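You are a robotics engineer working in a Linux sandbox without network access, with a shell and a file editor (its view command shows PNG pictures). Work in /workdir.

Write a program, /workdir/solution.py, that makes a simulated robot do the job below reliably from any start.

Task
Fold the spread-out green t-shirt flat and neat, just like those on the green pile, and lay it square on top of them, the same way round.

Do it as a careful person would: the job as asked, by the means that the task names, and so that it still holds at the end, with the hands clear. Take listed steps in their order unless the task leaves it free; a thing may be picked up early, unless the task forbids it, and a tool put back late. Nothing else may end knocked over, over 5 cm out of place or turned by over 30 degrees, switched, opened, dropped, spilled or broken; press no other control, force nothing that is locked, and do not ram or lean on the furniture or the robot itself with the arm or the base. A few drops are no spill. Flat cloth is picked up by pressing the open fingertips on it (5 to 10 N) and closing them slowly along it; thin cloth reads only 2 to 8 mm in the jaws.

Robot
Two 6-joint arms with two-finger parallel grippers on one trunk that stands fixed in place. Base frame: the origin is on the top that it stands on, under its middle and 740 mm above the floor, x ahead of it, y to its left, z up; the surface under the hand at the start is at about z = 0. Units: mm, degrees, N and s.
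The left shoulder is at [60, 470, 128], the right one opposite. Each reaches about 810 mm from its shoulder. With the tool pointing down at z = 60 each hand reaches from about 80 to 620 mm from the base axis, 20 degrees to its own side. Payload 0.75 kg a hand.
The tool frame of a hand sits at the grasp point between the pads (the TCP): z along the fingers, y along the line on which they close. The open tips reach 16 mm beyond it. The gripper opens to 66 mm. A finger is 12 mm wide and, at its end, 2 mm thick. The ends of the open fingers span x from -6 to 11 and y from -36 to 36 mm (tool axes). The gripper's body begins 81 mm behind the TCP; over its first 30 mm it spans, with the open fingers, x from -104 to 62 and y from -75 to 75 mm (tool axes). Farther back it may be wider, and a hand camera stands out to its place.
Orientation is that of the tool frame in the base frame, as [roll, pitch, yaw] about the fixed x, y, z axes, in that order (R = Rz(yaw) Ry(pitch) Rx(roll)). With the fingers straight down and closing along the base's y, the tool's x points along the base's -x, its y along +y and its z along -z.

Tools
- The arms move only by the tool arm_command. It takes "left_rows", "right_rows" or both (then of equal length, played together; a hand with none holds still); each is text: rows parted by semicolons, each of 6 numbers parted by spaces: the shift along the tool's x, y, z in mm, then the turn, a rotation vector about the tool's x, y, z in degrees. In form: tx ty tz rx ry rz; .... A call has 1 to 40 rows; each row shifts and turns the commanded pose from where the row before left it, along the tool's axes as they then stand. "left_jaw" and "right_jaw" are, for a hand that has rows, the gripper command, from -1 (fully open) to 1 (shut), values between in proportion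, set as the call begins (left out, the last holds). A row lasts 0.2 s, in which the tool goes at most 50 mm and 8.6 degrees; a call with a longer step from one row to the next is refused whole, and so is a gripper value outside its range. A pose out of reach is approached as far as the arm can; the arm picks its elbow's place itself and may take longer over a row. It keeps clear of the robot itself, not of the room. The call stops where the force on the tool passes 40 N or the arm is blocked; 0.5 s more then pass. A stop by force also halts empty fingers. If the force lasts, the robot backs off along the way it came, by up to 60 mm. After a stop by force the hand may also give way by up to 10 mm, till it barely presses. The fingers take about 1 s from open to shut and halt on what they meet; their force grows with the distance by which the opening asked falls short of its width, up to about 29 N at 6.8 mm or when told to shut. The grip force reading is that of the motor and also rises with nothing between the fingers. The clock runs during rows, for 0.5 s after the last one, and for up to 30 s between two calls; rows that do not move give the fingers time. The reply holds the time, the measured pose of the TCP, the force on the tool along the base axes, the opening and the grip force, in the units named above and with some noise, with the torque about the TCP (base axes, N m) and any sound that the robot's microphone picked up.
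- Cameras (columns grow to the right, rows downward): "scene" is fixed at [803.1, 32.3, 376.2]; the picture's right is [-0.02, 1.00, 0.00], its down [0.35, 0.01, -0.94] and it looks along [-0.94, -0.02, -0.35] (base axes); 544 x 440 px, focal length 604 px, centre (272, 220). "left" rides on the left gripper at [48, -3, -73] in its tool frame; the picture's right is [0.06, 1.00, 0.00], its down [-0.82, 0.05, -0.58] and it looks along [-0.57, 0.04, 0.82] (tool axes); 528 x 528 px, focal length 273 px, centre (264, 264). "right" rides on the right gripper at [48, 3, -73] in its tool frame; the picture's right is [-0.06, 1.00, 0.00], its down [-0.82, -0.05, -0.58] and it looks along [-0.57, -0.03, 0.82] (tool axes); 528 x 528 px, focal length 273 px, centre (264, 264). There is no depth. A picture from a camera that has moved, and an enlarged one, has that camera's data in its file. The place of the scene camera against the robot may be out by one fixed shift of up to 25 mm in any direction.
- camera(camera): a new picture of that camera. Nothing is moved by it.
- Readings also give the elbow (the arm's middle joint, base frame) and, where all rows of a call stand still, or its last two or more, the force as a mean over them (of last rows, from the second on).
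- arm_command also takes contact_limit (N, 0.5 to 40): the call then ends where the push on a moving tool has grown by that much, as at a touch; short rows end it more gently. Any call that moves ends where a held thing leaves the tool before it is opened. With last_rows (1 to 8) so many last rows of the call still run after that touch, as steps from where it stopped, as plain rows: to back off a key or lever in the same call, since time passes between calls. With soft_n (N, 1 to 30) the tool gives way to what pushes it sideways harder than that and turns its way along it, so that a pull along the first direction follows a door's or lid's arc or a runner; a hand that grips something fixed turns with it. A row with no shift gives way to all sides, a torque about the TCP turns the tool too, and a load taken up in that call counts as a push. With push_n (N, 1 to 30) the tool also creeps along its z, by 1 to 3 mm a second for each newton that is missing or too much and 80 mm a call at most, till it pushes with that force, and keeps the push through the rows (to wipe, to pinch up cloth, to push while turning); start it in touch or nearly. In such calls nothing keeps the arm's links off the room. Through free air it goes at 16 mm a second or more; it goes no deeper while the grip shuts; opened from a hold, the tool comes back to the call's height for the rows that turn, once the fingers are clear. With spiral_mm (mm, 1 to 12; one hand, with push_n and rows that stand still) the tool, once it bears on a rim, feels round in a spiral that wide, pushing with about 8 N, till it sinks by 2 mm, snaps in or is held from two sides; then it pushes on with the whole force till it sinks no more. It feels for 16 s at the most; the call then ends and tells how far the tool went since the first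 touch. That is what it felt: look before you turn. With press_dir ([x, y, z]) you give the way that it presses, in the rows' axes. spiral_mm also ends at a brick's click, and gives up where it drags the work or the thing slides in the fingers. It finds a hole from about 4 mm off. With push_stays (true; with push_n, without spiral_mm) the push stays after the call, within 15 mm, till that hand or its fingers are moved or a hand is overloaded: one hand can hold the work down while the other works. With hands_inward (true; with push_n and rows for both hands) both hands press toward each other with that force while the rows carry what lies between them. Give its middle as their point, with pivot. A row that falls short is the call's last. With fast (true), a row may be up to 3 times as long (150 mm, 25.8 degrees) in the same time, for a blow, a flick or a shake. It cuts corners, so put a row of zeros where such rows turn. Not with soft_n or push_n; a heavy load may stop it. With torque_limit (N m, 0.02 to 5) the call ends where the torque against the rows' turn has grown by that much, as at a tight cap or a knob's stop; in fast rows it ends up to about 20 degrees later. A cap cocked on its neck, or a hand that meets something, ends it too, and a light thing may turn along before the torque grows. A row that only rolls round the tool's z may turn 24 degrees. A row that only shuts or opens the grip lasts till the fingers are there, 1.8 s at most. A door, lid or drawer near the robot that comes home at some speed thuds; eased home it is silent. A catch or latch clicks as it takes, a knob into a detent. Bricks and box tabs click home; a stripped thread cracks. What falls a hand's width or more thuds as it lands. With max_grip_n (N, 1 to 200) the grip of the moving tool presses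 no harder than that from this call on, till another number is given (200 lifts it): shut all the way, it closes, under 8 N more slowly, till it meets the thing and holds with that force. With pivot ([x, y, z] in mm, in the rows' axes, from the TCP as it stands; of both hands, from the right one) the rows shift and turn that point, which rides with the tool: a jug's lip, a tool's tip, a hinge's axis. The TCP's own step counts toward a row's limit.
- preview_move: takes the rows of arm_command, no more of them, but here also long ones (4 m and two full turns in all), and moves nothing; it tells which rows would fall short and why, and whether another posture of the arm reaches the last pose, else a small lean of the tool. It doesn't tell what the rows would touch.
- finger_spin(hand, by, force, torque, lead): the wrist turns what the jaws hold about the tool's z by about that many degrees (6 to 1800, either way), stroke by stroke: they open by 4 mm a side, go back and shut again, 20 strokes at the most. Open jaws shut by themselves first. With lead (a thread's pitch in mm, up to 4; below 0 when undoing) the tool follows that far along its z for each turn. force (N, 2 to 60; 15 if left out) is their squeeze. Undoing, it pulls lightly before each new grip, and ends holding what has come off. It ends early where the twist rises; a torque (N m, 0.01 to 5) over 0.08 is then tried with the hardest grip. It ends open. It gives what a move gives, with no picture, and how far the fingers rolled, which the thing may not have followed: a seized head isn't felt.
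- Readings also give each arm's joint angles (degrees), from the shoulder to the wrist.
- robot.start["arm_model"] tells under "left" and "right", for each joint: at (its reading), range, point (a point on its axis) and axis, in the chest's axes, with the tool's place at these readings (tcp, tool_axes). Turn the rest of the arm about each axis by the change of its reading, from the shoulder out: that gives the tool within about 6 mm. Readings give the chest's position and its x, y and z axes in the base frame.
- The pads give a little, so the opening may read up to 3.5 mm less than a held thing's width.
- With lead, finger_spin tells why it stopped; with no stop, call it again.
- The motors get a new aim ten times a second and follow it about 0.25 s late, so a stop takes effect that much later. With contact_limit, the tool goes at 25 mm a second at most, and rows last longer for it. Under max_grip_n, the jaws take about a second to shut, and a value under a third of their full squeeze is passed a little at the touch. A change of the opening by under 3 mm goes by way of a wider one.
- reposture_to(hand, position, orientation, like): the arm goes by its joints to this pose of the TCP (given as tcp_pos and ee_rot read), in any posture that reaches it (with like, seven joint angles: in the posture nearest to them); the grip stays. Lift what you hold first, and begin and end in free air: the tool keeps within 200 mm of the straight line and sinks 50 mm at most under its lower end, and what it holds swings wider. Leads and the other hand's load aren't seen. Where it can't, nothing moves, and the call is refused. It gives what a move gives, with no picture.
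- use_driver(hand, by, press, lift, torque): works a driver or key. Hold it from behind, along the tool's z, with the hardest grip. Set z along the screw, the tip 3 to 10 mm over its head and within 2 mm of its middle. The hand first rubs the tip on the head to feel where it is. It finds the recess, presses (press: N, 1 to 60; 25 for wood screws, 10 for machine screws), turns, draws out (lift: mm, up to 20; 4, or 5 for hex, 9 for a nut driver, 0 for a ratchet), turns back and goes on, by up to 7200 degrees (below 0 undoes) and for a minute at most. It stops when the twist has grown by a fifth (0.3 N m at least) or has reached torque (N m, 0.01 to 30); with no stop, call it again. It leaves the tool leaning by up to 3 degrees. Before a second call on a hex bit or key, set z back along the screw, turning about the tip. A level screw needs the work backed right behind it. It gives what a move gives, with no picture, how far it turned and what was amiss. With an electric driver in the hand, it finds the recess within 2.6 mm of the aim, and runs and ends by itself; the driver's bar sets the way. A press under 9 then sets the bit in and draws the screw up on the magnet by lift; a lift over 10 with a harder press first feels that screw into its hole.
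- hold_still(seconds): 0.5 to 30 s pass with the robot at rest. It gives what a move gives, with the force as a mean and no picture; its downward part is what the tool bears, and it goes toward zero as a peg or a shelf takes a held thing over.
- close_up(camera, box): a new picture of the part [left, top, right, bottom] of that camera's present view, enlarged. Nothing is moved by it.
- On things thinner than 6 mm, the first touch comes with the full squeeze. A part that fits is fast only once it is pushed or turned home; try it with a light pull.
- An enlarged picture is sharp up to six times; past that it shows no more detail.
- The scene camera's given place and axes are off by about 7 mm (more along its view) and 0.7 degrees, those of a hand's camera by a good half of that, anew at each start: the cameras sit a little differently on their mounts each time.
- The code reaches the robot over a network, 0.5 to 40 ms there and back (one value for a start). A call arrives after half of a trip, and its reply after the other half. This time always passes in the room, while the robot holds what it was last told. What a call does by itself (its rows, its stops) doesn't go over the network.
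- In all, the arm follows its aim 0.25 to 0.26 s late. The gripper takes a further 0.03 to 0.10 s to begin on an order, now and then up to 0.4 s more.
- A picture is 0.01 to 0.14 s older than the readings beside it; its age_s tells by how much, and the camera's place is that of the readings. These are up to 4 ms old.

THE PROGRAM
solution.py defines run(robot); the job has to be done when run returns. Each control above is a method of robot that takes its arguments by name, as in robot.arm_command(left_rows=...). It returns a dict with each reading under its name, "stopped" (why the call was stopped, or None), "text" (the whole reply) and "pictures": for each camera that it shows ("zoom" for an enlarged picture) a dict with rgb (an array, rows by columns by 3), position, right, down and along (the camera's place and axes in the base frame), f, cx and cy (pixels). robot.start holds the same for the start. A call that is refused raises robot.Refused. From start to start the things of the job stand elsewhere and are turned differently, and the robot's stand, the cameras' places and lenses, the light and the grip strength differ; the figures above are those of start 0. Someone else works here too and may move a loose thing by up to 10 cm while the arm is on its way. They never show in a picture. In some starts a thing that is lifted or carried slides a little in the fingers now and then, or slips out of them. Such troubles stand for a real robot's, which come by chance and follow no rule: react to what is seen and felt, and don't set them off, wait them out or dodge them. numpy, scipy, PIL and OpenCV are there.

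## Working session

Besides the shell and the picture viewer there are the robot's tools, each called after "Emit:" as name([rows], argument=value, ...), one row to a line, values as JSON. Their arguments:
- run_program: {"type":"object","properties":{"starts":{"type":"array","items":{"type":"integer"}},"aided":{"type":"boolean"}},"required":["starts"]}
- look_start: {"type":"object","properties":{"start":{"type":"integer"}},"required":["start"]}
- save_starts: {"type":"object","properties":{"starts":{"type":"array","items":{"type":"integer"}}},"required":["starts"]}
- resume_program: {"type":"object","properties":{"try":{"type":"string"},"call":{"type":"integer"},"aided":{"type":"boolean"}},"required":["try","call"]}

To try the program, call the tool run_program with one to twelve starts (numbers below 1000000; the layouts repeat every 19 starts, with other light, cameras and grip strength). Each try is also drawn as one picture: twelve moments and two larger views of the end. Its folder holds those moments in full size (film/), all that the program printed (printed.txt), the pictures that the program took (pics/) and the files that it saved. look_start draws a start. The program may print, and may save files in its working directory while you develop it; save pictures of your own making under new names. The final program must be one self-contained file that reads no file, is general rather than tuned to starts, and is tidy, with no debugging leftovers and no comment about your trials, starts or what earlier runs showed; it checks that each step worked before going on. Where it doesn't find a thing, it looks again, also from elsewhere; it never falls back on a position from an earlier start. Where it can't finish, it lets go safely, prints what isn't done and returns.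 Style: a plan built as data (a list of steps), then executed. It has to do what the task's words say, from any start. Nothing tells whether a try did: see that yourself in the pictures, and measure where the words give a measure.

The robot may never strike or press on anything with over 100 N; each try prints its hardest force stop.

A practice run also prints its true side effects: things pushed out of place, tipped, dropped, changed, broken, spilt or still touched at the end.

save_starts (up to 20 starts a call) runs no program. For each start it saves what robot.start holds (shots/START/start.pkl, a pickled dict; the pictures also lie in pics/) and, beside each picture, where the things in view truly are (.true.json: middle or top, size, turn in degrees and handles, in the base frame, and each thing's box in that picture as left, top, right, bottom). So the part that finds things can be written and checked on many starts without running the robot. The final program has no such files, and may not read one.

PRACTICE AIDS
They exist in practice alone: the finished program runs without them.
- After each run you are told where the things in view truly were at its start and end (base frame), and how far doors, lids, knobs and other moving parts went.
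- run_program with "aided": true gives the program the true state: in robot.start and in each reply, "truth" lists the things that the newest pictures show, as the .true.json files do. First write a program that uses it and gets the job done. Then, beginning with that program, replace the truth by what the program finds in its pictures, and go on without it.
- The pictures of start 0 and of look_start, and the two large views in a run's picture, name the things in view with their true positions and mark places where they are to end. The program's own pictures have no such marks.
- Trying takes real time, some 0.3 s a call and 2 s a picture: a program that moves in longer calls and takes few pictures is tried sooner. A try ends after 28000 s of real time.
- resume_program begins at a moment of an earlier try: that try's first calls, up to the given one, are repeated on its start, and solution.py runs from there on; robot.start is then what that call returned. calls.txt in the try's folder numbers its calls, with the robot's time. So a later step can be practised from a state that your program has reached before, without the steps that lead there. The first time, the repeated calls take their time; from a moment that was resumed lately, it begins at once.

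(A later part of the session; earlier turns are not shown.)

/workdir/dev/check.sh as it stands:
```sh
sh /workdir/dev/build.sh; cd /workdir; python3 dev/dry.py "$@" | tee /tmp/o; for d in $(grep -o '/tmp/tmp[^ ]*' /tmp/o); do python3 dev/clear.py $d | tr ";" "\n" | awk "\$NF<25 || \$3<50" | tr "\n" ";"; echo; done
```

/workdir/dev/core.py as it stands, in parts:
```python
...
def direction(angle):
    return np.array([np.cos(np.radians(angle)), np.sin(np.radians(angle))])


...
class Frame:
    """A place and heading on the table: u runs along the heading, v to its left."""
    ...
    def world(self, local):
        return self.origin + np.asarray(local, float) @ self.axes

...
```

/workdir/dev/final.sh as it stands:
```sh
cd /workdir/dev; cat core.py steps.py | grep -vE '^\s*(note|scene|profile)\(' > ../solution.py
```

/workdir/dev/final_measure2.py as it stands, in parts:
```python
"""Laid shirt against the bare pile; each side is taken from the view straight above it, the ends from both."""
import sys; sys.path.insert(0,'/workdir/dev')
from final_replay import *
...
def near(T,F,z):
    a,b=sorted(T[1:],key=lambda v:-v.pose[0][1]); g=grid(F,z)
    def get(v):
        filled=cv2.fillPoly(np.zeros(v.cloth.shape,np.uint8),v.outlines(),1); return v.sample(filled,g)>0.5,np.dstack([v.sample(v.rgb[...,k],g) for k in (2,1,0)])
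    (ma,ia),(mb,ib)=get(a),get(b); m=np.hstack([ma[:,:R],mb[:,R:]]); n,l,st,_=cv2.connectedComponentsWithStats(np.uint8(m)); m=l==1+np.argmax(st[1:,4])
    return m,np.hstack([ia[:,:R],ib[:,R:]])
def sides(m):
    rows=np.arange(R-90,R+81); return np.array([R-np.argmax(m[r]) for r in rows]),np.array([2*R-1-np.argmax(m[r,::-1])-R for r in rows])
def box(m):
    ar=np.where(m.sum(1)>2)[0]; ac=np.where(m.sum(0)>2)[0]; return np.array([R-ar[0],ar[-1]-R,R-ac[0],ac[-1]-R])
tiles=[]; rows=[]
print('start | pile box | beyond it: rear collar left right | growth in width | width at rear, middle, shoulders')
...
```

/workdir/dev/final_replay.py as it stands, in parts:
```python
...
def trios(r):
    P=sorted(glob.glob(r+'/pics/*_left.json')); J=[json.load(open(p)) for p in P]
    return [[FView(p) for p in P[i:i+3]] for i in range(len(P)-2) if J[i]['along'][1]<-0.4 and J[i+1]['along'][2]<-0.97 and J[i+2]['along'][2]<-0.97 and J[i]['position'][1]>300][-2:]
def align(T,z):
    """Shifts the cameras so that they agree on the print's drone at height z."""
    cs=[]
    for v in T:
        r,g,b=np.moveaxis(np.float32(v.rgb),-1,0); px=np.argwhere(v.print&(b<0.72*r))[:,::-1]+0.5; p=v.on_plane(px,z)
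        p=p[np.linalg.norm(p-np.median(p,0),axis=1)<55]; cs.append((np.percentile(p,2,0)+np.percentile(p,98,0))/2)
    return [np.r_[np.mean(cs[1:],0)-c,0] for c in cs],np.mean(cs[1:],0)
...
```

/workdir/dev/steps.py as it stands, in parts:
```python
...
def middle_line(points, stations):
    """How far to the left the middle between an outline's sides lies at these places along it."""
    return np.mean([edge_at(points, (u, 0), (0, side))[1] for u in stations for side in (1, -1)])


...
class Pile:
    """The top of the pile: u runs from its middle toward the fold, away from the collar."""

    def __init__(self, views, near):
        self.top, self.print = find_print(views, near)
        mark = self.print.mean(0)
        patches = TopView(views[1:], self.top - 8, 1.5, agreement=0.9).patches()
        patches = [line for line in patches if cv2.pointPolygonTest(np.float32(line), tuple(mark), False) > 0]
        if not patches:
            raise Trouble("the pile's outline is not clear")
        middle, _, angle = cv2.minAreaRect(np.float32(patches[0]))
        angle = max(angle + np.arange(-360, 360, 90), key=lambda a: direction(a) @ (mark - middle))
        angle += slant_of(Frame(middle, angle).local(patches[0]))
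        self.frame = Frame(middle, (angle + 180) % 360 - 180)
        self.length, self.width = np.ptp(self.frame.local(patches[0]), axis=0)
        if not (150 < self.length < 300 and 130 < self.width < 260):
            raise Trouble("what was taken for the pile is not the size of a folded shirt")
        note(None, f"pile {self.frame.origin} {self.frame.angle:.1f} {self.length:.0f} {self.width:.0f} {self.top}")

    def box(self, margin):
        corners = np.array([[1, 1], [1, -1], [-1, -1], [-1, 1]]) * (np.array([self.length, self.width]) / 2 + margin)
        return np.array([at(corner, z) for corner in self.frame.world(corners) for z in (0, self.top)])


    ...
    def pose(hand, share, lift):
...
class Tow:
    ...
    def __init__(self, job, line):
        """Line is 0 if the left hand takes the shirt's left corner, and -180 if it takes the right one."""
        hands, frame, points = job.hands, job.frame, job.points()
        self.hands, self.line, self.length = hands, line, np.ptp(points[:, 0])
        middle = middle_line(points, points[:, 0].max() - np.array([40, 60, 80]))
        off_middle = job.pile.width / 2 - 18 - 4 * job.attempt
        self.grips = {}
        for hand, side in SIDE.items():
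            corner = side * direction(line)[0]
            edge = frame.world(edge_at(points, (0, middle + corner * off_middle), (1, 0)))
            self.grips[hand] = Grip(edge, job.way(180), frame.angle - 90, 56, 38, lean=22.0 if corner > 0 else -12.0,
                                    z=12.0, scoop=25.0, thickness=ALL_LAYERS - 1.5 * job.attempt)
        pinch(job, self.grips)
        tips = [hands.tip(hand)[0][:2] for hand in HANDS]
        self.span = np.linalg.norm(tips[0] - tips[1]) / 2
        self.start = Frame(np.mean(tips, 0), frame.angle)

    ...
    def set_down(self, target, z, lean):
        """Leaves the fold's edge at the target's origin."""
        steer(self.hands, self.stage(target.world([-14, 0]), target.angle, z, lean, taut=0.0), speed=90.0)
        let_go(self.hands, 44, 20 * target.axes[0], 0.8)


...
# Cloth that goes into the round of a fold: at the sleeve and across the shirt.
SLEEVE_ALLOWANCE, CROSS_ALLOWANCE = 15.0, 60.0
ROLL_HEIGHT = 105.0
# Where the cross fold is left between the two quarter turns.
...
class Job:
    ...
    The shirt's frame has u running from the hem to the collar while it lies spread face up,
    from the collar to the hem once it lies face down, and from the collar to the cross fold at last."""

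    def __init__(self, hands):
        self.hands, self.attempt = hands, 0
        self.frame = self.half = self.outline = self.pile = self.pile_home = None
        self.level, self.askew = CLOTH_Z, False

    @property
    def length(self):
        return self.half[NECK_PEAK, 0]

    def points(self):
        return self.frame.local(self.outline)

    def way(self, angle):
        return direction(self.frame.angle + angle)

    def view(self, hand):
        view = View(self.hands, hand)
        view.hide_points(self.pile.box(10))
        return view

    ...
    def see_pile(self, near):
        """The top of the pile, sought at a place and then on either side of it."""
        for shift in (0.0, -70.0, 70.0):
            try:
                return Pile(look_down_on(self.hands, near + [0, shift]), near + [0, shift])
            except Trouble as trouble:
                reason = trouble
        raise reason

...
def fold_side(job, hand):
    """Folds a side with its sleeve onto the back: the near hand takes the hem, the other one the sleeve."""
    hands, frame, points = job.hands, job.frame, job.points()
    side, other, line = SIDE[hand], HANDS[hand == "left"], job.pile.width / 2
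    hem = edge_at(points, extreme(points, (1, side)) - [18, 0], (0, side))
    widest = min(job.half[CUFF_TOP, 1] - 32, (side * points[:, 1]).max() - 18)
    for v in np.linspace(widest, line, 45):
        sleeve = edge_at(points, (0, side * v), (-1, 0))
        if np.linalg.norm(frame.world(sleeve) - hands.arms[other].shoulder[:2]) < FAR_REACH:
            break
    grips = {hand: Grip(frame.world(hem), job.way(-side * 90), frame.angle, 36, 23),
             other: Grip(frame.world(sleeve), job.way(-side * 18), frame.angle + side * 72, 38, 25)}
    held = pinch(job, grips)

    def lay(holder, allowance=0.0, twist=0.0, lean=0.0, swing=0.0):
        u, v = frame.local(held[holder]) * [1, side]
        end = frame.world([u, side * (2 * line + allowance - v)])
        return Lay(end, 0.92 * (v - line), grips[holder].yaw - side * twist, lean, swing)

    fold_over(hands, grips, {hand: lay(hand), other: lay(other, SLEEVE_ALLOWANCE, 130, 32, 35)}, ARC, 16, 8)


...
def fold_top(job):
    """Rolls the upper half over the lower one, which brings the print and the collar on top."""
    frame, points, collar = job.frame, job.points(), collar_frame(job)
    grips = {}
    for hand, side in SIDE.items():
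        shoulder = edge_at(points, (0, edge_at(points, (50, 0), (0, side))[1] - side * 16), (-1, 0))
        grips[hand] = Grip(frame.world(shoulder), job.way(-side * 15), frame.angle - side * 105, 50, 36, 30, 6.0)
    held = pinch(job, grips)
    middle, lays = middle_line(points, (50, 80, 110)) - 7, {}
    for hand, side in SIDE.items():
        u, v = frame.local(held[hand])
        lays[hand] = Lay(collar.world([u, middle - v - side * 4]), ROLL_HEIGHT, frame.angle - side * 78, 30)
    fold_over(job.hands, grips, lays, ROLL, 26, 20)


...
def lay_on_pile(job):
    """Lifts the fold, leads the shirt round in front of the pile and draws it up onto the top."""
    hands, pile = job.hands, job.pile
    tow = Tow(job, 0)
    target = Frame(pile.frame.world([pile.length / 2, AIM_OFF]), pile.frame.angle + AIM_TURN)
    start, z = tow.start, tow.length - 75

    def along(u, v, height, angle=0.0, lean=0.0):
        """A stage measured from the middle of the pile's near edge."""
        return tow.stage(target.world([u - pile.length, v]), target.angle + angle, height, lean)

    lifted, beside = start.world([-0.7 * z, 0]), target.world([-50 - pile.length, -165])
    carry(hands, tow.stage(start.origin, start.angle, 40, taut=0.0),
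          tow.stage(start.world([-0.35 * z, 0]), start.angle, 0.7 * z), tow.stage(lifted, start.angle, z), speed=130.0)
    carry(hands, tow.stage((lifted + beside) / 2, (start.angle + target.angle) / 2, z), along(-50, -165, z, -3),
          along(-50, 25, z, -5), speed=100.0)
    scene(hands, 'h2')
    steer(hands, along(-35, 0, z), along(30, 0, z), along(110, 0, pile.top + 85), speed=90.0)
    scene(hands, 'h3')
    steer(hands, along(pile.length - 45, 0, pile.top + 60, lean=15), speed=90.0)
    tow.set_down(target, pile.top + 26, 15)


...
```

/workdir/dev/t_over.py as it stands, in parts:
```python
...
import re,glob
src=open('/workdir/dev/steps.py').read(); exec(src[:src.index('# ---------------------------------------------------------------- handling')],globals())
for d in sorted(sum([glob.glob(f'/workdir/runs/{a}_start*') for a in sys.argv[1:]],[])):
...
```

```bash
cd /workdir && cat > dev/layers.py <<'EOF'
"""How far the hem layer and the shoulders stand out at each side, from the views straight above them."""
import sys; sys.path.insert(0,'/workdir/dev')
from final_replay import *
src=open('/workdir/dev/final_measure2.py').read(); exec(src[src.index('R=160'):src.index('tiles=[]')])
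for batch in sys.argv[1:]:
    rows=[]
    for r in sorted(glob.glob(f'/workdir/runs/{batch}_start*')):
        try:
            b,a=trios(r); sh,c=align(b,60)
            for T in (b,a):
                for v,d in zip(T,sh): v.pose=(v.pose[0]+d,v.pose[1])
            F=S.Pile(b,c-[20,0]).frame; pm,_=near(b,F,53); sm,im=near(a,F,73)
        except Exception as e: continue
        p,s=box(pm),box(sm); L,Rr=sides(sm); w=L+Rr
        # rows run from u=+90 to u=-80; the hem ends near u=-60
        step=lambda e:e[125:160].max()-e[162:].max()
        rows.append(np.r_[s-p,(s-p)[2:].sum(),w[:30].max(),w[70:100].max(),w[-45:].max(),step(L),step(Rr)])
    rows=np.array(rows); print(batch,len(rows),'rear collar left right growth w_rear w_mid w_sh stepL stepR\n   median',np.median(rows,0),'\n   mean  ',rows.mean(0).round(1),'\n   stepL',rows[:,-2],'stepR',rows[:,-1])
EOF
python3 dev/layers.py 034 035 036 037 038 042 043
```

```text
034 8 rear collar left right growth w_rear w_mid w_sh stepL stepR
   median [ 12.   -7.5  16.5  15.5  27.5 183.5 197.  205.    1.5   3. ] 
   mean   [ 11.2  -5.6  18.6  15.1  33.8 185.1 203.6 207.6   5.    5.9] 
   stepL [16 15  0  1  2  4  1  1] stepR [-1  1  0 13 11 17  4  2]
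035 12 rear collar left right growth w_rear w_mid w_sh stepL stepR
   median [ 13.   -8.   12.   15.5  27.  186.  199.5 206.5   1.    5. ] 
   mean   [ 13.5  -8.9  11.8  16.3  28.2 186.8 200.2 207.6   3.2   6.1] 
   stepL [ 1  0  0 14 -1  1  1  2 11  3  7 -1] stepR [ 9  5  8  1 13 -1 16  5  1  1 14  1]
036 11 rear collar left right growth w_rear w_mid w_sh stepL stepR
   median [ 13.  -7.   8.   8.  22. 183. 193. 198.   6.   2.] 
   mean   [ 12.7  -6.7   9.7   9.3  19.  183.3 192.2 196.3   6.6   2.6] 
   stepL [ 3  6 16  7  7  1  0 18  9  0  6] stepR [8 2 2 4 2 0 4 1 3 2 1]
037 12 rear collar left right growth w_rear w_mid w_sh stepL stepR
   median [ 17.   -9.5  12.5  11.5  24.5 182.5 196.5 201.    5.5   2.5] 
   mean   [ 16.8  -9.   12.2  11.   23.2 183.3 196.6 201.6   8.2   5. ] 
   stepL [12 12 16  2  4 14 18  3  5  2  4  6] stepR [ 1  1  6 26  2  2  3  4  1  0 11  3]
038 11 rear collar left right growth w_rear w_mid w_sh stepL stepR
   median [ 15.  -6.  10.   4.  17. 176. 190. 193.   7.   0.] 
   mean   [ 16.1  -4.8  13.1   6.4  19.5 178.5 190.5 197.5   9.5   1.7] 
   stepL [ 7  2 10 34  8 14  5 17  1  2  4] stepR [0 7 0 7 0 0 0 2 3 0 0]
042 12 rear collar left right growth w_rear w_mid w_sh stepL stepR
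   median [ 17.   -6.5   9.5   7.5  18.5 180.5 190.5 196.5   6.    1. ] 
   mean   [ 17.1  -6.2   9.4   8.7  18.1 180.1 192.2 197.    6.7   1.7] 
   stepL [ 8  0 -1  4  5  8 12  7  1 18 18  0] stepR [3 2 1 5 0 0 5 1 0 2 1 0]
043 12 rear collar left right growth w_rear w_mid w_sh stepL stepR
   median [ 15.   -4.5   9.    6.5  15.5 177.5 190.  198.5   3.5   2.5] 
   mean   [ 14.9  -4.9   9.6   6.8  16.3 177.8 188.9 194.9   5.8   3.3] 
   stepL [17 13  4  4  0  0  2 10  3 10  3  3] stepR [ 1  2  0 10  2  4  2  4  4  3  6  2]
```

```bash
cd /workdir && cp dev/steps.py dev/steps_v14.py && python3 - <<'EOF'
p='dev/steps.py'; s=open(p).read()
def rep(a,b):
    global s
    assert s.count(a)==1,(a,s.count(a)); s=s.replace(a,b)
rep('''    """The top of the pile: u runs from its middle toward the fold, away from the collar."""

    def __init__(self, views, near):
''','''    """The top of the pile: u runs from its middle toward the fold, away from the collar.

    At first sight the print, which lies toward the fold, tells which way that is; later the sight before does."""

    def __init__(self, views, near, before):
''')
rep('''        angle = max(angle + np.arange(-360, 360, 90), key=lambda a: direction(a) @ (mark - middle))
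''','''        toward_fold = mark - middle if before is None else before.frame.axes[0]
        angle = max(angle + np.arange(-360, 360, 90), key=lambda a: direction(a) @ toward_fold)
''')
rep("near + [0, shift]), near + [0, shift])","near + [0, shift]), near + [0, shift], self.pile)")
rep("off_middle = job.pile.width / 2 - 18 - 4 * job.attempt","off_middle = job.fold_line - 18 - 4 * job.attempt")
rep("HANDS[hand == \"left\"], job.pile.width / 2","HANDS[hand == \"left\"], job.fold_line")
rep("SLEEVE_ALLOWANCE, CROSS_ALLOWANCE = 15.0, 60.0\n","SLEEVE_ALLOWANCE, CROSS_ALLOWANCE = 12.0, 60.0\n# How far the round of a fold bulges beyond its line: at the sides and at the cross fold.\nSIDE_BULGE, CROSS_BULGE = 4.0, 5.0\n")
rep('''    def points(self):
''','''    @property
    def fold_line(self):
        """How far from the shirt's middle line its sides are folded."""
        return self.pile.width / 2 - SIDE_BULGE

    def points(self):
''')
rep("middle_line(points, (50, 80, 110)) - 7, {}","middle_line(points, (50, 80, 110)) - 3, {}")
rep("tow.set_down(target, pile.top + 26, 15)","tow.set_down(Frame(target.world([-CROSS_BULGE, 0]), target.angle), pile.top + 26, 15)")
open(p,'w').write(s)
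EOF
cat dev/exp.py; sed -n 1,60p dev/dry.py
```

```text
RESUME = ('038', 8)
def variant(start):
    return dict(X=0)
"""dry.py STARTS : ideal arms and drawn pictures; the cloth jumps to its next ideal state after each step."""
import sys,os,pickle,json,numpy as np,tempfile,inspect,cv2
src=open('/workdir/solution.py').read()
def dry(start):
    d=tempfile.mkdtemp(suffix=f'_start{start}'); os.chdir(d); G={}; exec(src,G)
    S=pickle.load(open(f'/workdir/shots/{start%19}/start.pkl','rb'))
    th=json.load(open(f'/workdir/shots/{start%19}/pics/000_scene.true.json'))['things']
    sh=[t for t in th if 'own_corners' in t][0]; pile=max([t for t in th if 'size' in t],key=lambda t:t['centre'][2])
    Fr=G['Frame']; c=np.array(sh['own_corners'])[:,:2]; o=(c[0]+c[1])/2
    f0=Fr(o,G['heading'](np.array(sh['neck'][:2])-o)); tee=G['whole'](G['TEE']*448); pc=np.array(pile['centre'][:2])
    def shape(k,job):
        if k==0: return f0.world(tee)
        p=tee*[-1,1]+[448,0]
        if k>=2: p[:,1]=np.minimum(p[:,1],95)
        if k>=3: p[:,1]=np.maximum(p[:,1],-95)
        if k==4: p[:,0]=np.maximum(490-p[:,0],262); p=p[::-1]
        if k==5:
            p[:,0]=np.minimum(p[:,0],224)
            return Fr((258,45-224),90).world(p)
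        return Fr((68,min(0,pc[1]-95-70-166)),0).world(p) if k<5 else None
    st=dict(k=0); lg=G['let_go']
    def let_go(*a,**k): lg(*a,**k); st['k']+=1
    FAIL=int(os.environ.get('FAIL',0)); ch=G['check_held']; cnt={}
    def check_held(*a):
        cnt[st['k']]=cnt.get(st['k'],0)+1
        if cnt[st['k']]==FAIL: raise G['Trouble']('test')
        ch(*a)
    G['check_held']=check_held
    G['let_go']=let_go; sp=G['slide_pile']; st['pc']=pc
    def slide_pile(job,goal): st['pc']=goal.origin; sp(job,goal)
    G['slide_pile']=slide_pile
    Rot=G['Rotation']; mount={}
    for h in G['HANDS']:
        P=S['pictures'][h]; R=Rot.from_euler('xyz',S[h+'_ee_rot'],degrees=True).as_matrix()
        mount[h]=(R.T@(P['position']-np.array(S[h+'_tcp_pos'])),R.T@np.c_[P['right'],P['down'],P['along']],P)
    class R:
        Refused=RuntimeError; start=S; last=S
        def __getattr__(s,name):
            def call(**kw):
                H=G['SPY'].hands
                if name=='close_up': return dict(pictures=dict(zoom=S['pictures']['left']))
                if name=='camera':
                    if kw['camera']=='scene': return S
                    h=kw['camera']; p,Rm=H.arms[h].chain(H.joints(h))[:2]; pos=p+Rm@mount[h][0]; ax=Rm@mount[h][1]; P=dict(mount[h][2])
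                    u,v=np.meshgrid(np.arange(528)+.5,np.arange(528)+.5); rays=np.dstack([(u-P['cx'])/P['f'],(v-P['cy'])/P['f'],np.ones_like(u)])@ax.T
                    def plane(z): return pos[:2]+rays[...,:2]*((z-pos[2])/np.minimum(rays[...,2:],-1e-3))
                    im=np.full((528,528,3),(150,140,110),np.uint8); poly=shape(st['k'],None)
                    if poly is not None:
                        m=cv2.fillPoly(np.zeros((2400,2400),np.uint8),[np.int32((poly+600)*16*1.5)],1,shift=4); q=np.float32(np.clip((plane(3)+600)*1.5,-5,3000))
                        im[cv2.remap(m,q[...,0],q[...,1],cv2.INTER_NEAREST)>0]=(40,110,60)
                    top=62 if st['k']<6 else 90
                    for z in np.linspace(0,top,8):
                        q=plane(z)-st['pc']; im[(abs(q[...,0])<114)&(abs(q[...,1])<94)]=(40,110,60)
                    im[(np.hypot(q[...,0]-15,q[...,1])<25)|((abs(q[...,0]-60)<6)&(abs(q[...,1])<50))]=(200,200,190)
                    P.update(rgb=im,position=pos,right=ax[:,0],down=ax[:,1],along=ax[:,2]); return dict(pictures={h:P})
                r=dict(s.last); r['stopped']=None
                for h in ('left','right'):
                    if h+'_rows' in kw:
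                        rows=np.array([[float(v) for v in x.split()] for x in kw[h+'_rows'].split(';')])
                        assert np.linalg.norm(rows[:,:3],axis=1).max()<50 and np.linalg.norm(rows[:,3:],axis=1).max()<8.6,rows
```

```bash
cd /workdir && timeout 560 sh dev/check.sh 0 9 14 16 2>&1 | cut -c1-300 | tail -30; sh dev/final.sh && python3 -m py_compile solution.py && diff dev/final_v1.py solution.py; awk 'length>120' solution.py; rm -rf __pycache__
```

```text
The shirt lies folded on the pile.
0 /tmp/tmpb94b03lq_start0 [196] STEP 9
The shirt lies folded on the pile.
9 /tmp/tmpayjr30ti_start9 [192] STEP 9
The shirt lies folded on the pile.
14 /tmp/tmpovyb3fy8_start14 [198] STEP 9
The shirt lies folded on the pile.
16 /tmp/tmpi1baodp3_start16 [196] STEP 9
 58: pole 49 arms 88; 79: pole 48 arms 89; 89: pole 63 arms -2;
 79: pole 45 arms 92; 89: pole 43 arms -2; 92: pole 43 arms 41; 93: pole 45 arms 45; 94: pole 47 arms 49; 95: pole 47 arms 49; 96: pole 47 arms 49; 97: pole 47 arms 49;
 58: pole 49 arms 89; 79: pole 49 arms 87; 89: pole 62 arms -3; 164: pole 40 arms 45;
 58: pole 48 arms 89; 79: pole 49 arms 88; 89: pole 62 arms -2; 163: pole 40 arms 47;
584c584
<     """The top of the pile: u runs from its middle toward the fold, away from the collar."""
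---
>     """The top of the pile: u runs from its middle toward the fold, away from the collar.
586c586,588
<     def __init__(self, views, near):
---
>     At first sight the print, which lies toward the fold, tells which way that is; later the sight before does."""
> 
>     def __init__(self, views, near, before):
594c596,597
<         angle = max(angle + np.arange(-360, 360, 90), key=lambda a: direction(a) @ (mark - middle))
---
>         toward_fold = mark - middle if before is None else before.frame.axes[0]
>         angle = max(angle + np.arange(-360, 360, 90), key=lambda a: direction(a) @ toward_fold)
787c790
<         off_middle = job.pile.width / 2 - 18 - 4 * job.attempt
---
>         off_middle = job.fold_line - 18 - 4 * job.attempt
822c825,827
< SLEEVE_ALLOWANCE, CROSS_ALLOWANCE = 15.0, 60.0
---
> SLEEVE_ALLOWANCE, CROSS_ALLOWANCE = 12.0, 60.0
> # How far the round of a fold bulges beyond its line: at the sides and at the cross fold.
> SIDE_BULGE, CROSS_BULGE = 4.0, 5.0
846a852,856
>     @property
>     def fold_line(self):
>         """How far from the shirt's middle line its sides are folded."""
>         return self.pile.width / 2 - SIDE_BULGE
> 
873c883
<                 return Pile(look_down_on(self.hands, near + [0, shift]), near + [0, shift])
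---
>                 return Pile(look_down_on(self.hands, near + [0, shift]), near + [0, shift], self.pile)
958c968
<     side, other, line = SIDE[hand], HANDS[hand == "left"], job.pile.width / 2
---
>     side, other, line = SIDE[hand], HANDS[hand == "left"], job.fold_line
1000c1010
<     middle, lays = middle_line(points, (50, 80, 110)) - 7, {}
---
>     middle, lays = middle_line(points, (50, 80, 110)) - 3, {}
1093c1103
<     tow.set_down(target, pile.top + 26, 15)
---
>     tow.set_down(Frame(target.world([-CROSS_BULGE, 0]), target.angle), pile.top + 26, 15)
```

```bash
cd /workdir && cp solution.py dev/final_v2.py
```

```text
(no output)
```

Emit:
run_program(starts=[320,321,322,323,324,325,326,327,328,329,330,331])

```text
start 320: the program ran to its end; ended at 328 s after 193 calls; force stops 0; side effects: none; picture: runs/045_start320/film.png
truly, at the start (base frame, mm): green t-shirt middle [283.0, -2.0, 2.0], its own corners (two of the hem, then the upper outer ends) [[50.0, 163.0, 2.0], [53.0, -170.0, 2.0], [400.0, -253.0, 3.0], [396.0, 251.0, 3.0]], the middle of its top edge [486.0, -1.0, 2.0], 100% lying open; folded green t-shirt middle [324.0, 409.0, 52.0], turned 90.0 degrees; folded green t-shirt middle [318.0, 415.0, 31.0], turned 91.0 degrees; folded green t-shirt middle [315.0, 411.0, 10.0], turned 89.0 degrees
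truly, at the end (base frame, mm): green t-shirt middle [325.0, 406.0, 74.0], its own corners (two of the hem, then the upper outer ends) [[245.0, 380.0, 72.0], [240.0, 430.0, 71.0], [329.0, 372.0, 71.0], [274.0, 465.0, 76.0]], the middle of its top edge [213.0, 410.0, 64.0], 27% lying open; folded green t-shirt middle [318.0, 411.0, 52.0], turned 91.0 degrees; folded green t-shirt middle [304.0, 416.0, 31.0], turned 91.0 degrees; folded green t-shirt middle [303.0, 415.0, 10.0], turned 91.0 degrees
The shirt lies folded on the pile.

start 321: the program ran to its end; ended at 415 s after 242 calls; force stops 0; side effects: none; picture: runs/045_start321/film.png
truly, at the start (base frame, mm): green t-shirt middle [325.0, -41.0, 2.0], its own corners (two of the hem, then the upper outer ends) [[94.0, 126.0, 2.0], [93.0, -207.0, 2.0], [439.0, -294.0, 3.0], [440.0, 211.0, 3.0]], the middle of its top edge [528.0, -41.0, 2.0], 100% lying open; folded green t-shirt middle [374.0, 409.0, 52.0], turned 90.0 degrees; folded green t-shirt middle [368.0, 415.0, 31.0], turned 91.0 degrees; folded green t-shirt middle [365.0, 411.0, 10.0], turned 89.0 degrees
truly, at the end (base frame, mm): green t-shirt middle [380.0, 409.0, 74.0], its own corners (two of the hem, then the upper outer ends) [[305.0, 380.0, 72.0], [304.0, 431.0, 72.0], [363.0, 375.0, 71.0], [339.0, 468.0, 75.0]], the middle of its top edge [263.0, 400.0, 64.0], 27% lying open; folded green t-shirt middle [368.0, 414.0, 52.0], turned 91.0 degrees; folded green t-shirt middle [355.0, 418.0, 31.0], turned 91.0 degrees; folded green t-shirt middle [354.0, 417.0, 10.0], turned 91.0 degrees
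While trying to turn the folded shirt sideways: the right hand holds too little cloth.
While trying to lay the shirt on the pile: the right hand holds too little cloth.
The shirt lies folded on the pile.

start 322: the program ran to its end; ended at 328 s after 193 calls; force stops 0; side effects: none; picture: runs/045_start322/film.png
truly, at the start (base frame, mm): green t-shirt middle [278.0, 35.0, 2.0], its own corners (two of the hem, then the upper outer ends) [[48.0, 203.0, 2.0], [45.0, -130.0, 2.0], [391.0, -218.0, 3.0], [395.0, 286.0, 3.0]], the middle of its top edge [481.0, 33.0, 2.0], 100% lying open; folded green t-shirt middle [374.0, 459.0, 52.0], turned 90.0 degrees; folded green t-shirt middle [368.0, 465.0, 31.0], turned 91.0 degrees; folded green t-shirt middle [365.0, 461.0, 10.0], turned 89.0 degrees
truly, at the end (base frame, mm): green t-shirt middle [377.0, 461.0, 74.0], its own corners (two of the hem, then the upper outer ends) [[298.0, 420.0, 72.0], [295.0, 475.0, 71.0], [344.0, 394.0, 72.0], [334.0, 522.0, 76.0]], the middle of its top edge [262.0, 457.0, 64.0], 27% lying open; folded green t-shirt middle [361.0, 463.0, 52.0], turned 90.0 degrees; folded green t-shirt middle [353.0, 466.0, 31.0], turned 91.0 degrees; folded green t-shirt middle [352.0, 466.0, 10.0], turned 91.0 degrees
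The shirt lies folded on the pile.

start 323: the program ran to its end; ended at 326 s after 193 calls; force stops 0; side effects: none; picture: runs/045_start323/film.png
truly, at the start (base frame, mm): green t-shirt middle [319.0, 12.0, 2.0], its own corners (two of the hem, then the upper outer ends) [[81.0, 170.0, 2.0], [94.0, -163.0, 2.0], [443.0, -236.0, 3.0], [424.0, 269.0, 3.0]], the middle of its top edge [522.0, 20.0, 2.0], 100% lying open; folded green t-shirt middle [374.0, 409.0, 52.0], turned 90.0 degrees; folded green t-shirt middle [368.0, 415.0, 31.0], turned 91.0 degrees; folded green t-shirt middle [365.0, 411.0, 10.0], turned 89.0 degrees
truly, at the end (base frame, mm): green t-shirt middle [381.0, 405.0, 75.0], its own corners (two of the hem, then the upper outer ends) [[309.0, 377.0, 71.0], [299.0, 429.0, 71.0], [377.0, 362.0, 71.0], [343.0, 458.0, 76.0]], the middle of its top edge [263.0, 393.0, 64.0], 26% lying open; folded green t-shirt middle [373.0, 410.0, 52.0], turned 90.0 degrees; folded green t-shirt middle [355.0, 413.0, 31.0], turned 90.0 degrees; folded green t-shirt middle [354.0, 413.0, 10.0], turned 91.0 degrees
The shirt lies folded on the pile.

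start 324: the program ran to its end; ended at 333 s after 193 calls; force stops 0; side effects: none; picture: runs/045_start324/film.png
truly, at the start (base frame, mm): green t-shirt middle [282.0, 20.0, 2.0], its own corners (two of the hem, then the upper outer ends) [[21.0, 135.0, 2.0], [90.0, -190.0, 2.0], [446.0, -203.0, 3.0], [342.0, 291.0, 3.0]], the middle of its top edge [481.0, 62.0, 2.0], 100% lying open; folded green t-shirt middle [374.0, 459.0, 52.0], turned 90.0 degrees; folded green t-shirt middle [368.0, 465.0, 31.0], turned 91.0 degrees; folded green t-shirt middle [365.0, 461.0, 10.0], turned 89.0 degrees
truly, at the end (base frame, mm): green t-shirt middle [384.0, 444.0, 75.0], its own corners (two of the hem, then the upper outer ends) [[302.0, 419.0, 73.0], [309.0, 476.0, 71.0], [368.0, 385.0, 71.0], [364.0, 481.0, 75.0]], the middle of its top edge [267.0, 445.0, 64.0], 27% lying open; folded green t-shirt middle [377.0, 447.0, 52.0], turned 89.0 degrees; folded green t-shirt middle [366.0, 451.0, 31.0], turned 90.0 degrees; folded green t-shirt middle [363.0, 450.0, 10.0], turned 90.0 degrees
The shirt lies folded on the pile.

start 325: the program ran to its end; ended at 324 s after 191 calls; force stops 0; side effects: none; picture: runs/045_start325/film.png
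truly, at the start (base frame, mm): green t-shirt middle [284.0, -69.0, 2.0], its own corners (two of the hem, then the upper outer ends) [[53.0, 99.0, 2.0], [52.0, -234.0, 2.0], [397.0, -322.0, 3.0], [400.0, 183.0, 3.0]], the middle of its top edge [487.0, -70.0, 2.0], 100% lying open; folded green t-shirt middle [324.0, 359.0, 52.0], turned 90.0 degrees; folded green t-shirt middle [318.0, 365.0, 31.0], turned 91.0 degrees; folded green t-shirt middle [315.0, 361.0, 10.0], turned 89.0 degrees
truly, at the end (base frame, mm): green t-shirt middle [334.0, 360.0, 75.0], its own corners (two of the hem, then the upper outer ends) [[242.0, 336.0, 72.0], [247.0, 383.0, 72.0], [340.0, 339.0, 70.0], [318.0, 418.0, 78.0]], the middle of its top edge [225.0, 357.0, 64.0], 27% lying open; folded green t-shirt middle [320.0, 364.0, 52.0], turned 89.0 degrees; folded green t-shirt middle [314.0, 370.0, 31.0], turned 90.0 degrees; folded green t-shirt middle [311.0, 368.0, 10.0], turned 90.0 degrees
The shirt lies folded on the pile.

start 326: the program ran to its end; ended at 337 s after 195 calls; force stops 0; side effects: none; picture: runs/045_start326/film.png
truly, at the start (base frame, mm): green t-shirt middle [264.0, 73.0, 2.0], its own corners (two of the hem, then the upper outer ends) [[13.0, 209.0, 2.0], [56.0, -122.0, 2.0], [410.0, -163.0, 3.0], [346.0, 338.0, 3.0]], the middle of its top edge [465.0, 99.0, 2.0], 100% lying open; folded green t-shirt middle [324.0, 509.0, 52.0], turned 90.0 degrees; folded green t-shirt middle [318.0, 515.0, 31.0], turned 91.0 degrees; folded green t-shirt middle [315.0, 511.0, 10.0], turned 89.0 degrees
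truly, at the end (base frame, mm): green t-shirt middle [324.0, 511.0, 75.0], its own corners (two of the hem, then the upper outer ends) [[242.0, 487.0, 72.0], [242.0, 537.0, 71.0], [303.0, 454.0, 72.0], [290.0, 563.0, 75.0]], the middle of its top edge [212.0, 512.0, 64.0], 25% lying open; folded green t-shirt middle [309.0, 510.0, 52.0], turned 89.0 degrees; folded green t-shirt middle [302.0, 513.0, 31.0], turned 90.0 degrees; folded green t-shirt middle [302.0, 513.0, 10.0], turned 90.0 degrees
The shirt lies folded on the pile.

start 327: the program ran to its end; ended at 338 s after 197 calls; force stops 0; side effects: none; picture: runs/045_start327/film.png
truly, at the start (base frame, mm): green t-shirt middle [320.0, 83.0, 2.0], its own corners (two of the hem, then the upper outer ends) [[71.0, 221.0, 2.0], [110.0, -110.0, 2.0], [464.0, -154.0, 3.0], [404.0, 347.0, 3.0]], the middle of its top edge [522.0, 107.0, 2.0], 100% lying open; folded green t-shirt middle [374.0, 509.0, 52.0], turned 90.0 degrees; folded green t-shirt middle [368.0, 515.0, 31.0], turned 91.0 degrees; folded green t-shirt middle [365.0, 511.0, 10.0], turned 89.0 degrees
truly, at the end (base frame, mm): green t-shirt middle [398.0, 489.0, 76.0], its own corners (two of the hem, then the upper outer ends) [[315.0, 478.0, 72.0], [322.0, 513.0, 71.0], [395.0, 460.0, 73.0], [365.0, 523.0, 76.0]], the middle of its top edge [286.0, 496.0, 63.0], 27% lying open; folded green t-shirt middle [398.0, 492.0, 52.0], turned 86.0 degrees; folded green t-shirt middle [381.0, 498.0, 31.0], turned 87.0 degrees; folded green t-shirt middle [379.0, 479.0, 10.0], turned 86.0 degrees
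The shirt lies folded on the pile.

start 328: the program ran to its end; ended at 323 s after 191 calls; force stops 0; side effects: none; picture: runs/045_start328/film.png
truly, at the start (base frame, mm): green t-shirt middle [316.0, -49.0, 2.0], its own corners (two of the hem, then the upper outer ends) [[90.0, 124.0, 2.0], [79.0, -208.0, 2.0], [423.0, -305.0, 3.0], [439.0, 199.0, 3.0]], the middle of its top edge [519.0, -56.0, 2.0], 100% lying open; folded green t-shirt middle [374.0, 359.0, 52.0], turned 90.0 degrees; folded green t-shirt middle [368.0, 365.0, 31.0], turned 91.0 degrees; folded green t-shirt middle [365.0, 361.0, 10.0], turned 89.0 degrees
truly, at the end (base frame, mm): green t-shirt middle [378.0, 366.0, 74.0], its own corners (two of the hem, then the upper outer ends) [[304.0, 341.0, 71.0], [299.0, 395.0, 71.0], [384.0, 336.0, 74.0], [343.0, 404.0, 75.0]], the middle of its top edge [263.0, 367.0, 64.0], 27% lying open; folded green t-shirt middle [371.0, 361.0, 52.0], turned 90.0 degrees; folded green t-shirt middle [359.0, 364.0, 31.0], turned 91.0 degrees; folded green t-shirt middle [356.0, 363.0, 10.0], turned 91.0 degrees
The shirt lies folded on the pile.

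start 329: the program ran to its end; ended at 330 s after 191 calls; force stops 0; side effects: none; picture: runs/045_start329/film.png
truly, at the start (base frame, mm): green t-shirt middle [320.0, -40.0, 2.0], its own corners (two of the hem, then the upper outer ends) [[80.0, 114.0, 2.0], [98.0, -219.0, 2.0], [449.0, -285.0, 3.0], [421.0, 219.0, 3.0]], the middle of its top edge [523.0, -28.0, 2.0], 100% lying open; folded green t-shirt middle [374.0, 359.0, 52.0], turned 90.0 degrees; folded green t-shirt middle [368.0, 365.0, 31.0], turned 91.0 degrees; folded green t-shirt middle [365.0, 361.0, 10.0], turned 89.0 degrees
truly, at the end (base frame, mm): green t-shirt middle [382.0, 368.0, 75.0], its own corners (two of the hem, then the upper outer ends) [[299.0, 343.0, 71.0], [304.0, 391.0, 70.0], [378.0, 323.0, 71.0], [351.0, 436.0, 77.0]], the middle of its top edge [272.0, 387.0, 64.0], 26% lying open; folded green t-shirt middle [374.0, 358.0, 52.0], turned 89.0 degrees; folded green t-shirt middle [363.0, 362.0, 31.0], turned 90.0 degrees; folded green t-shirt middle [360.0, 362.0, 10.0], turned 90.0 degrees
The shirt lies folded on the pile.

start 330: the program ran to its end; ended at 330 s after 193 calls; force stops 0; side effects: none; picture: runs/045_start330/film.png
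truly, at the start (base frame, mm): green t-shirt middle [297.0, -35.0, 2.0], its own corners (two of the hem, then the upper outer ends) [[64.0, 130.0, 2.0], [67.0, -203.0, 2.0], [414.0, -286.0, 3.0], [410.0, 218.0, 3.0]], the middle of its top edge [500.0, -33.0, 2.0], 100% lying open; folded green t-shirt middle [324.0, 409.0, 52.0], turned 90.0 degrees; folded green t-shirt middle [318.0, 415.0, 31.0], turned 91.0 degrees; folded green t-shirt middle [315.0, 411.0, 10.0], turned 89.0 degrees
truly, at the end (base frame, mm): green t-shirt middle [323.0, 412.0, 75.0], its own corners (two of the hem, then the upper outer ends) [[234.0, 395.0, 71.0], [236.0, 464.0, 74.0], [311.0, 337.0, 75.0], [336.0, 438.0, 74.0]], the middle of its top edge [212.0, 428.0, 65.0], 26% lying open; folded green t-shirt middle [323.0, 413.0, 52.0], turned 89.0 degrees; folded green t-shirt middle [309.0, 417.0, 31.0], turned 90.0 degrees; folded green t-shirt middle [306.0, 416.0, 10.0], turned 90.0 degrees
The shirt lies folded on the pile.

start 331: the program ran to its end; ended at 327 s after 193 calls; force stops 0; side effects: none; picture: runs/045_start331/film.png
truly, at the start (base frame, mm): green t-shirt middle [314.0, -54.0, 2.0], its own corners (two of the hem, then the upper outer ends) [[71.0, 96.0, 2.0], [95.0, -236.0, 2.0], [447.0, -297.0, 3.0], [411.0, 206.0, 3.0]], the middle of its top edge [516.0, -39.0, 2.0], 100% lying open; folded green t-shirt middle [374.0, 409.0, 52.0], turned 90.0 degrees; folded green t-shirt middle [368.0, 415.0, 31.0], turned 91.0 degrees; folded green t-shirt middle [365.0, 411.0, 10.0], turned 89.0 degrees
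truly, at the end (base frame, mm): green t-shirt middle [380.0, 409.0, 75.0], its own corners (two of the hem, then the upper outer ends) [[303.0, 387.0, 72.0], [308.0, 430.0, 71.0], [351.0, 354.0, 71.0], [340.0, 455.0, 76.0]], the middle of its top edge [266.0, 412.0, 64.0], 27% lying open; folded green t-shirt middle [374.0, 408.0, 52.0], turned 89.0 degrees; folded green t-shirt middle [362.0, 412.0, 31.0], turned 90.0 degrees; folded green t-shirt middle [359.0, 412.0, 10.0], turned 90.0 degrees
The shirt lies folded on the pile.
```

```bash
cd /workdir && rm -f pics/t.png pics/e?.png pics/m045.png; python3 dev/final_measure2.py 045 && cp pics/t.png pics/m045.png; python3 dev/layers.py 045; python3 dev/final_replay.py 045; python3 dev/final_ends.py 045 320 321 322 323 324 325 && cp pics/t.png pics/e1.png && python3 dev/final_ends.py 045 326 327 328 329 330 331 && cp pics/t.png pics/e2.png
```

```text
start | pile box | beyond it: rear collar left right | growth in width | width at rear, middle, shoulders
/workdir/runs/045_start320 Pile.__init__() missing 1 required positional argument: 'before'
/workdir/runs/045_start321 Pile.__init__() missing 1 required positional argument: 'before'
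/workdir/runs/045_start322 Pile.__init__() missing 1 required positional argument: 'before'
/workdir/runs/045_start323 Pile.__init__() missing 1 required positional argument: 'before'
/workdir/runs/045_start324 Pile.__init__() missing 1 required positional argument: 'before'
/workdir/runs/045_start325 Pile.__init__() missing 1 required positional argument: 'before'
/workdir/runs/045_start326 Pile.__init__() missing 1 required positional argument: 'before'
/workdir/runs/045_start327 Pile.__init__() missing 1 required positional argument: 'before'
/workdir/runs/045_start328 Pile.__init__() missing 1 required positional argument: 'before'
/workdir/runs/045_start329 Pile.__init__() missing 1 required positional argument: 'before'
/workdir/runs/045_start330 Pile.__init__() missing 1 required positional argument: 'before'
/workdir/runs/045_start331 Pile.__init__() missing 1 required positional argument: 'before'
mean nan sd nan
(900, 1800, 3)
(900, 1800, 3)
numpy/_core/fromnumeric.py:3860: RuntimeWarning: Mean of empty slice.
  return _methods._mean(a, axis=axis, dtype=dtype,
numpy/_core/_methods.py:144: RuntimeWarning: invalid value encountered in scalar divide
  ret = ret.dtype.type(ret / rcount)
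numpy/_core/_methods.py:222: RuntimeWarning: Degrees of freedom <= 0 for slice
  ret = _var(a, axis=axis, dtype=dtype, out=out, ddof=ddof,
numpy/_core/_methods.py:180: RuntimeWarning: invalid value encountered in divide
  arrmean = um.true_divide(arrmean, div, out=arrmean,
numpy/_core/_methods.py:214: RuntimeWarning: invalid value encountered in scalar divide
  ret = ret.dtype.type(ret / rcount)
Traceback (most recent call last):
  File "/workdir/dev/final_measure2.py", line 35, in <module>
    cv2.imwrite('/workdir/pics/t.png',np.vstack([np.hstack(tiles[i:i+6]) for i in range(0,len(tiles),6)]))
                                      ~~~~~~~~~^^^^^^^^^^^^^^^^^^^^^^^^^^^^^^^^^^^^^^^^^^^^^^^^^^^^^^^^^^
ValueError: need at least one array to concatenate
numpy/_core/fromnumeric.py:3860: RuntimeWarning: Mean of empty slice.
  return _methods._mean(a, axis=axis, dtype=dtype,
numpy/_core/_methods.py:144: RuntimeWarning: invalid value encountered in scalar divide
  ret = ret.dtype.type(ret / rcount)
/workdir/dev/layers.py:18: RuntimeWarning: Mean of empty slice.
  rows=np.array(rows); print(batch,len(rows),'rear collar left right growth w_rear w_mid w_sh stepL stepR\n   median',np.median(rows,0),'\n   mean  ',rows.mean(0).round(1),'\n   stepL',rows[:,-2],'stepR',rows[:,-1])
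Traceback (most recent call last):
  File "/workdir/dev/layers.py", line 18, in <module>
    rows=np.array(rows); print(batch,len(rows),'rear collar left right growth w_rear w_mid w_sh stepL stepR\n   median',np.median(rows,0),'\n   mean  ',rows.mean(0).round(1),'\n   stepL',rows[:,-2],'stepR',rows[:,-1])
                                                                                                                                                                                           ~~~~^^^^^^
IndexError: too many indices for array: array is 1-dimensional, but 2 were indexed
Traceback (most recent call last):
  File "/workdir/dev/final_replay.py", line 30, in <module>
    try: P,L=S.Pile(b,near),S.Pile(a,near)
             ~~~~~~^^^^^^^^
TypeError: Pile.__init__() missing 1 required positional argument: 'before'
```

View /workdir/pics/m045.png

```text
The path /workdir/pics/m045.png does not exist. Please provide a valid path.
```

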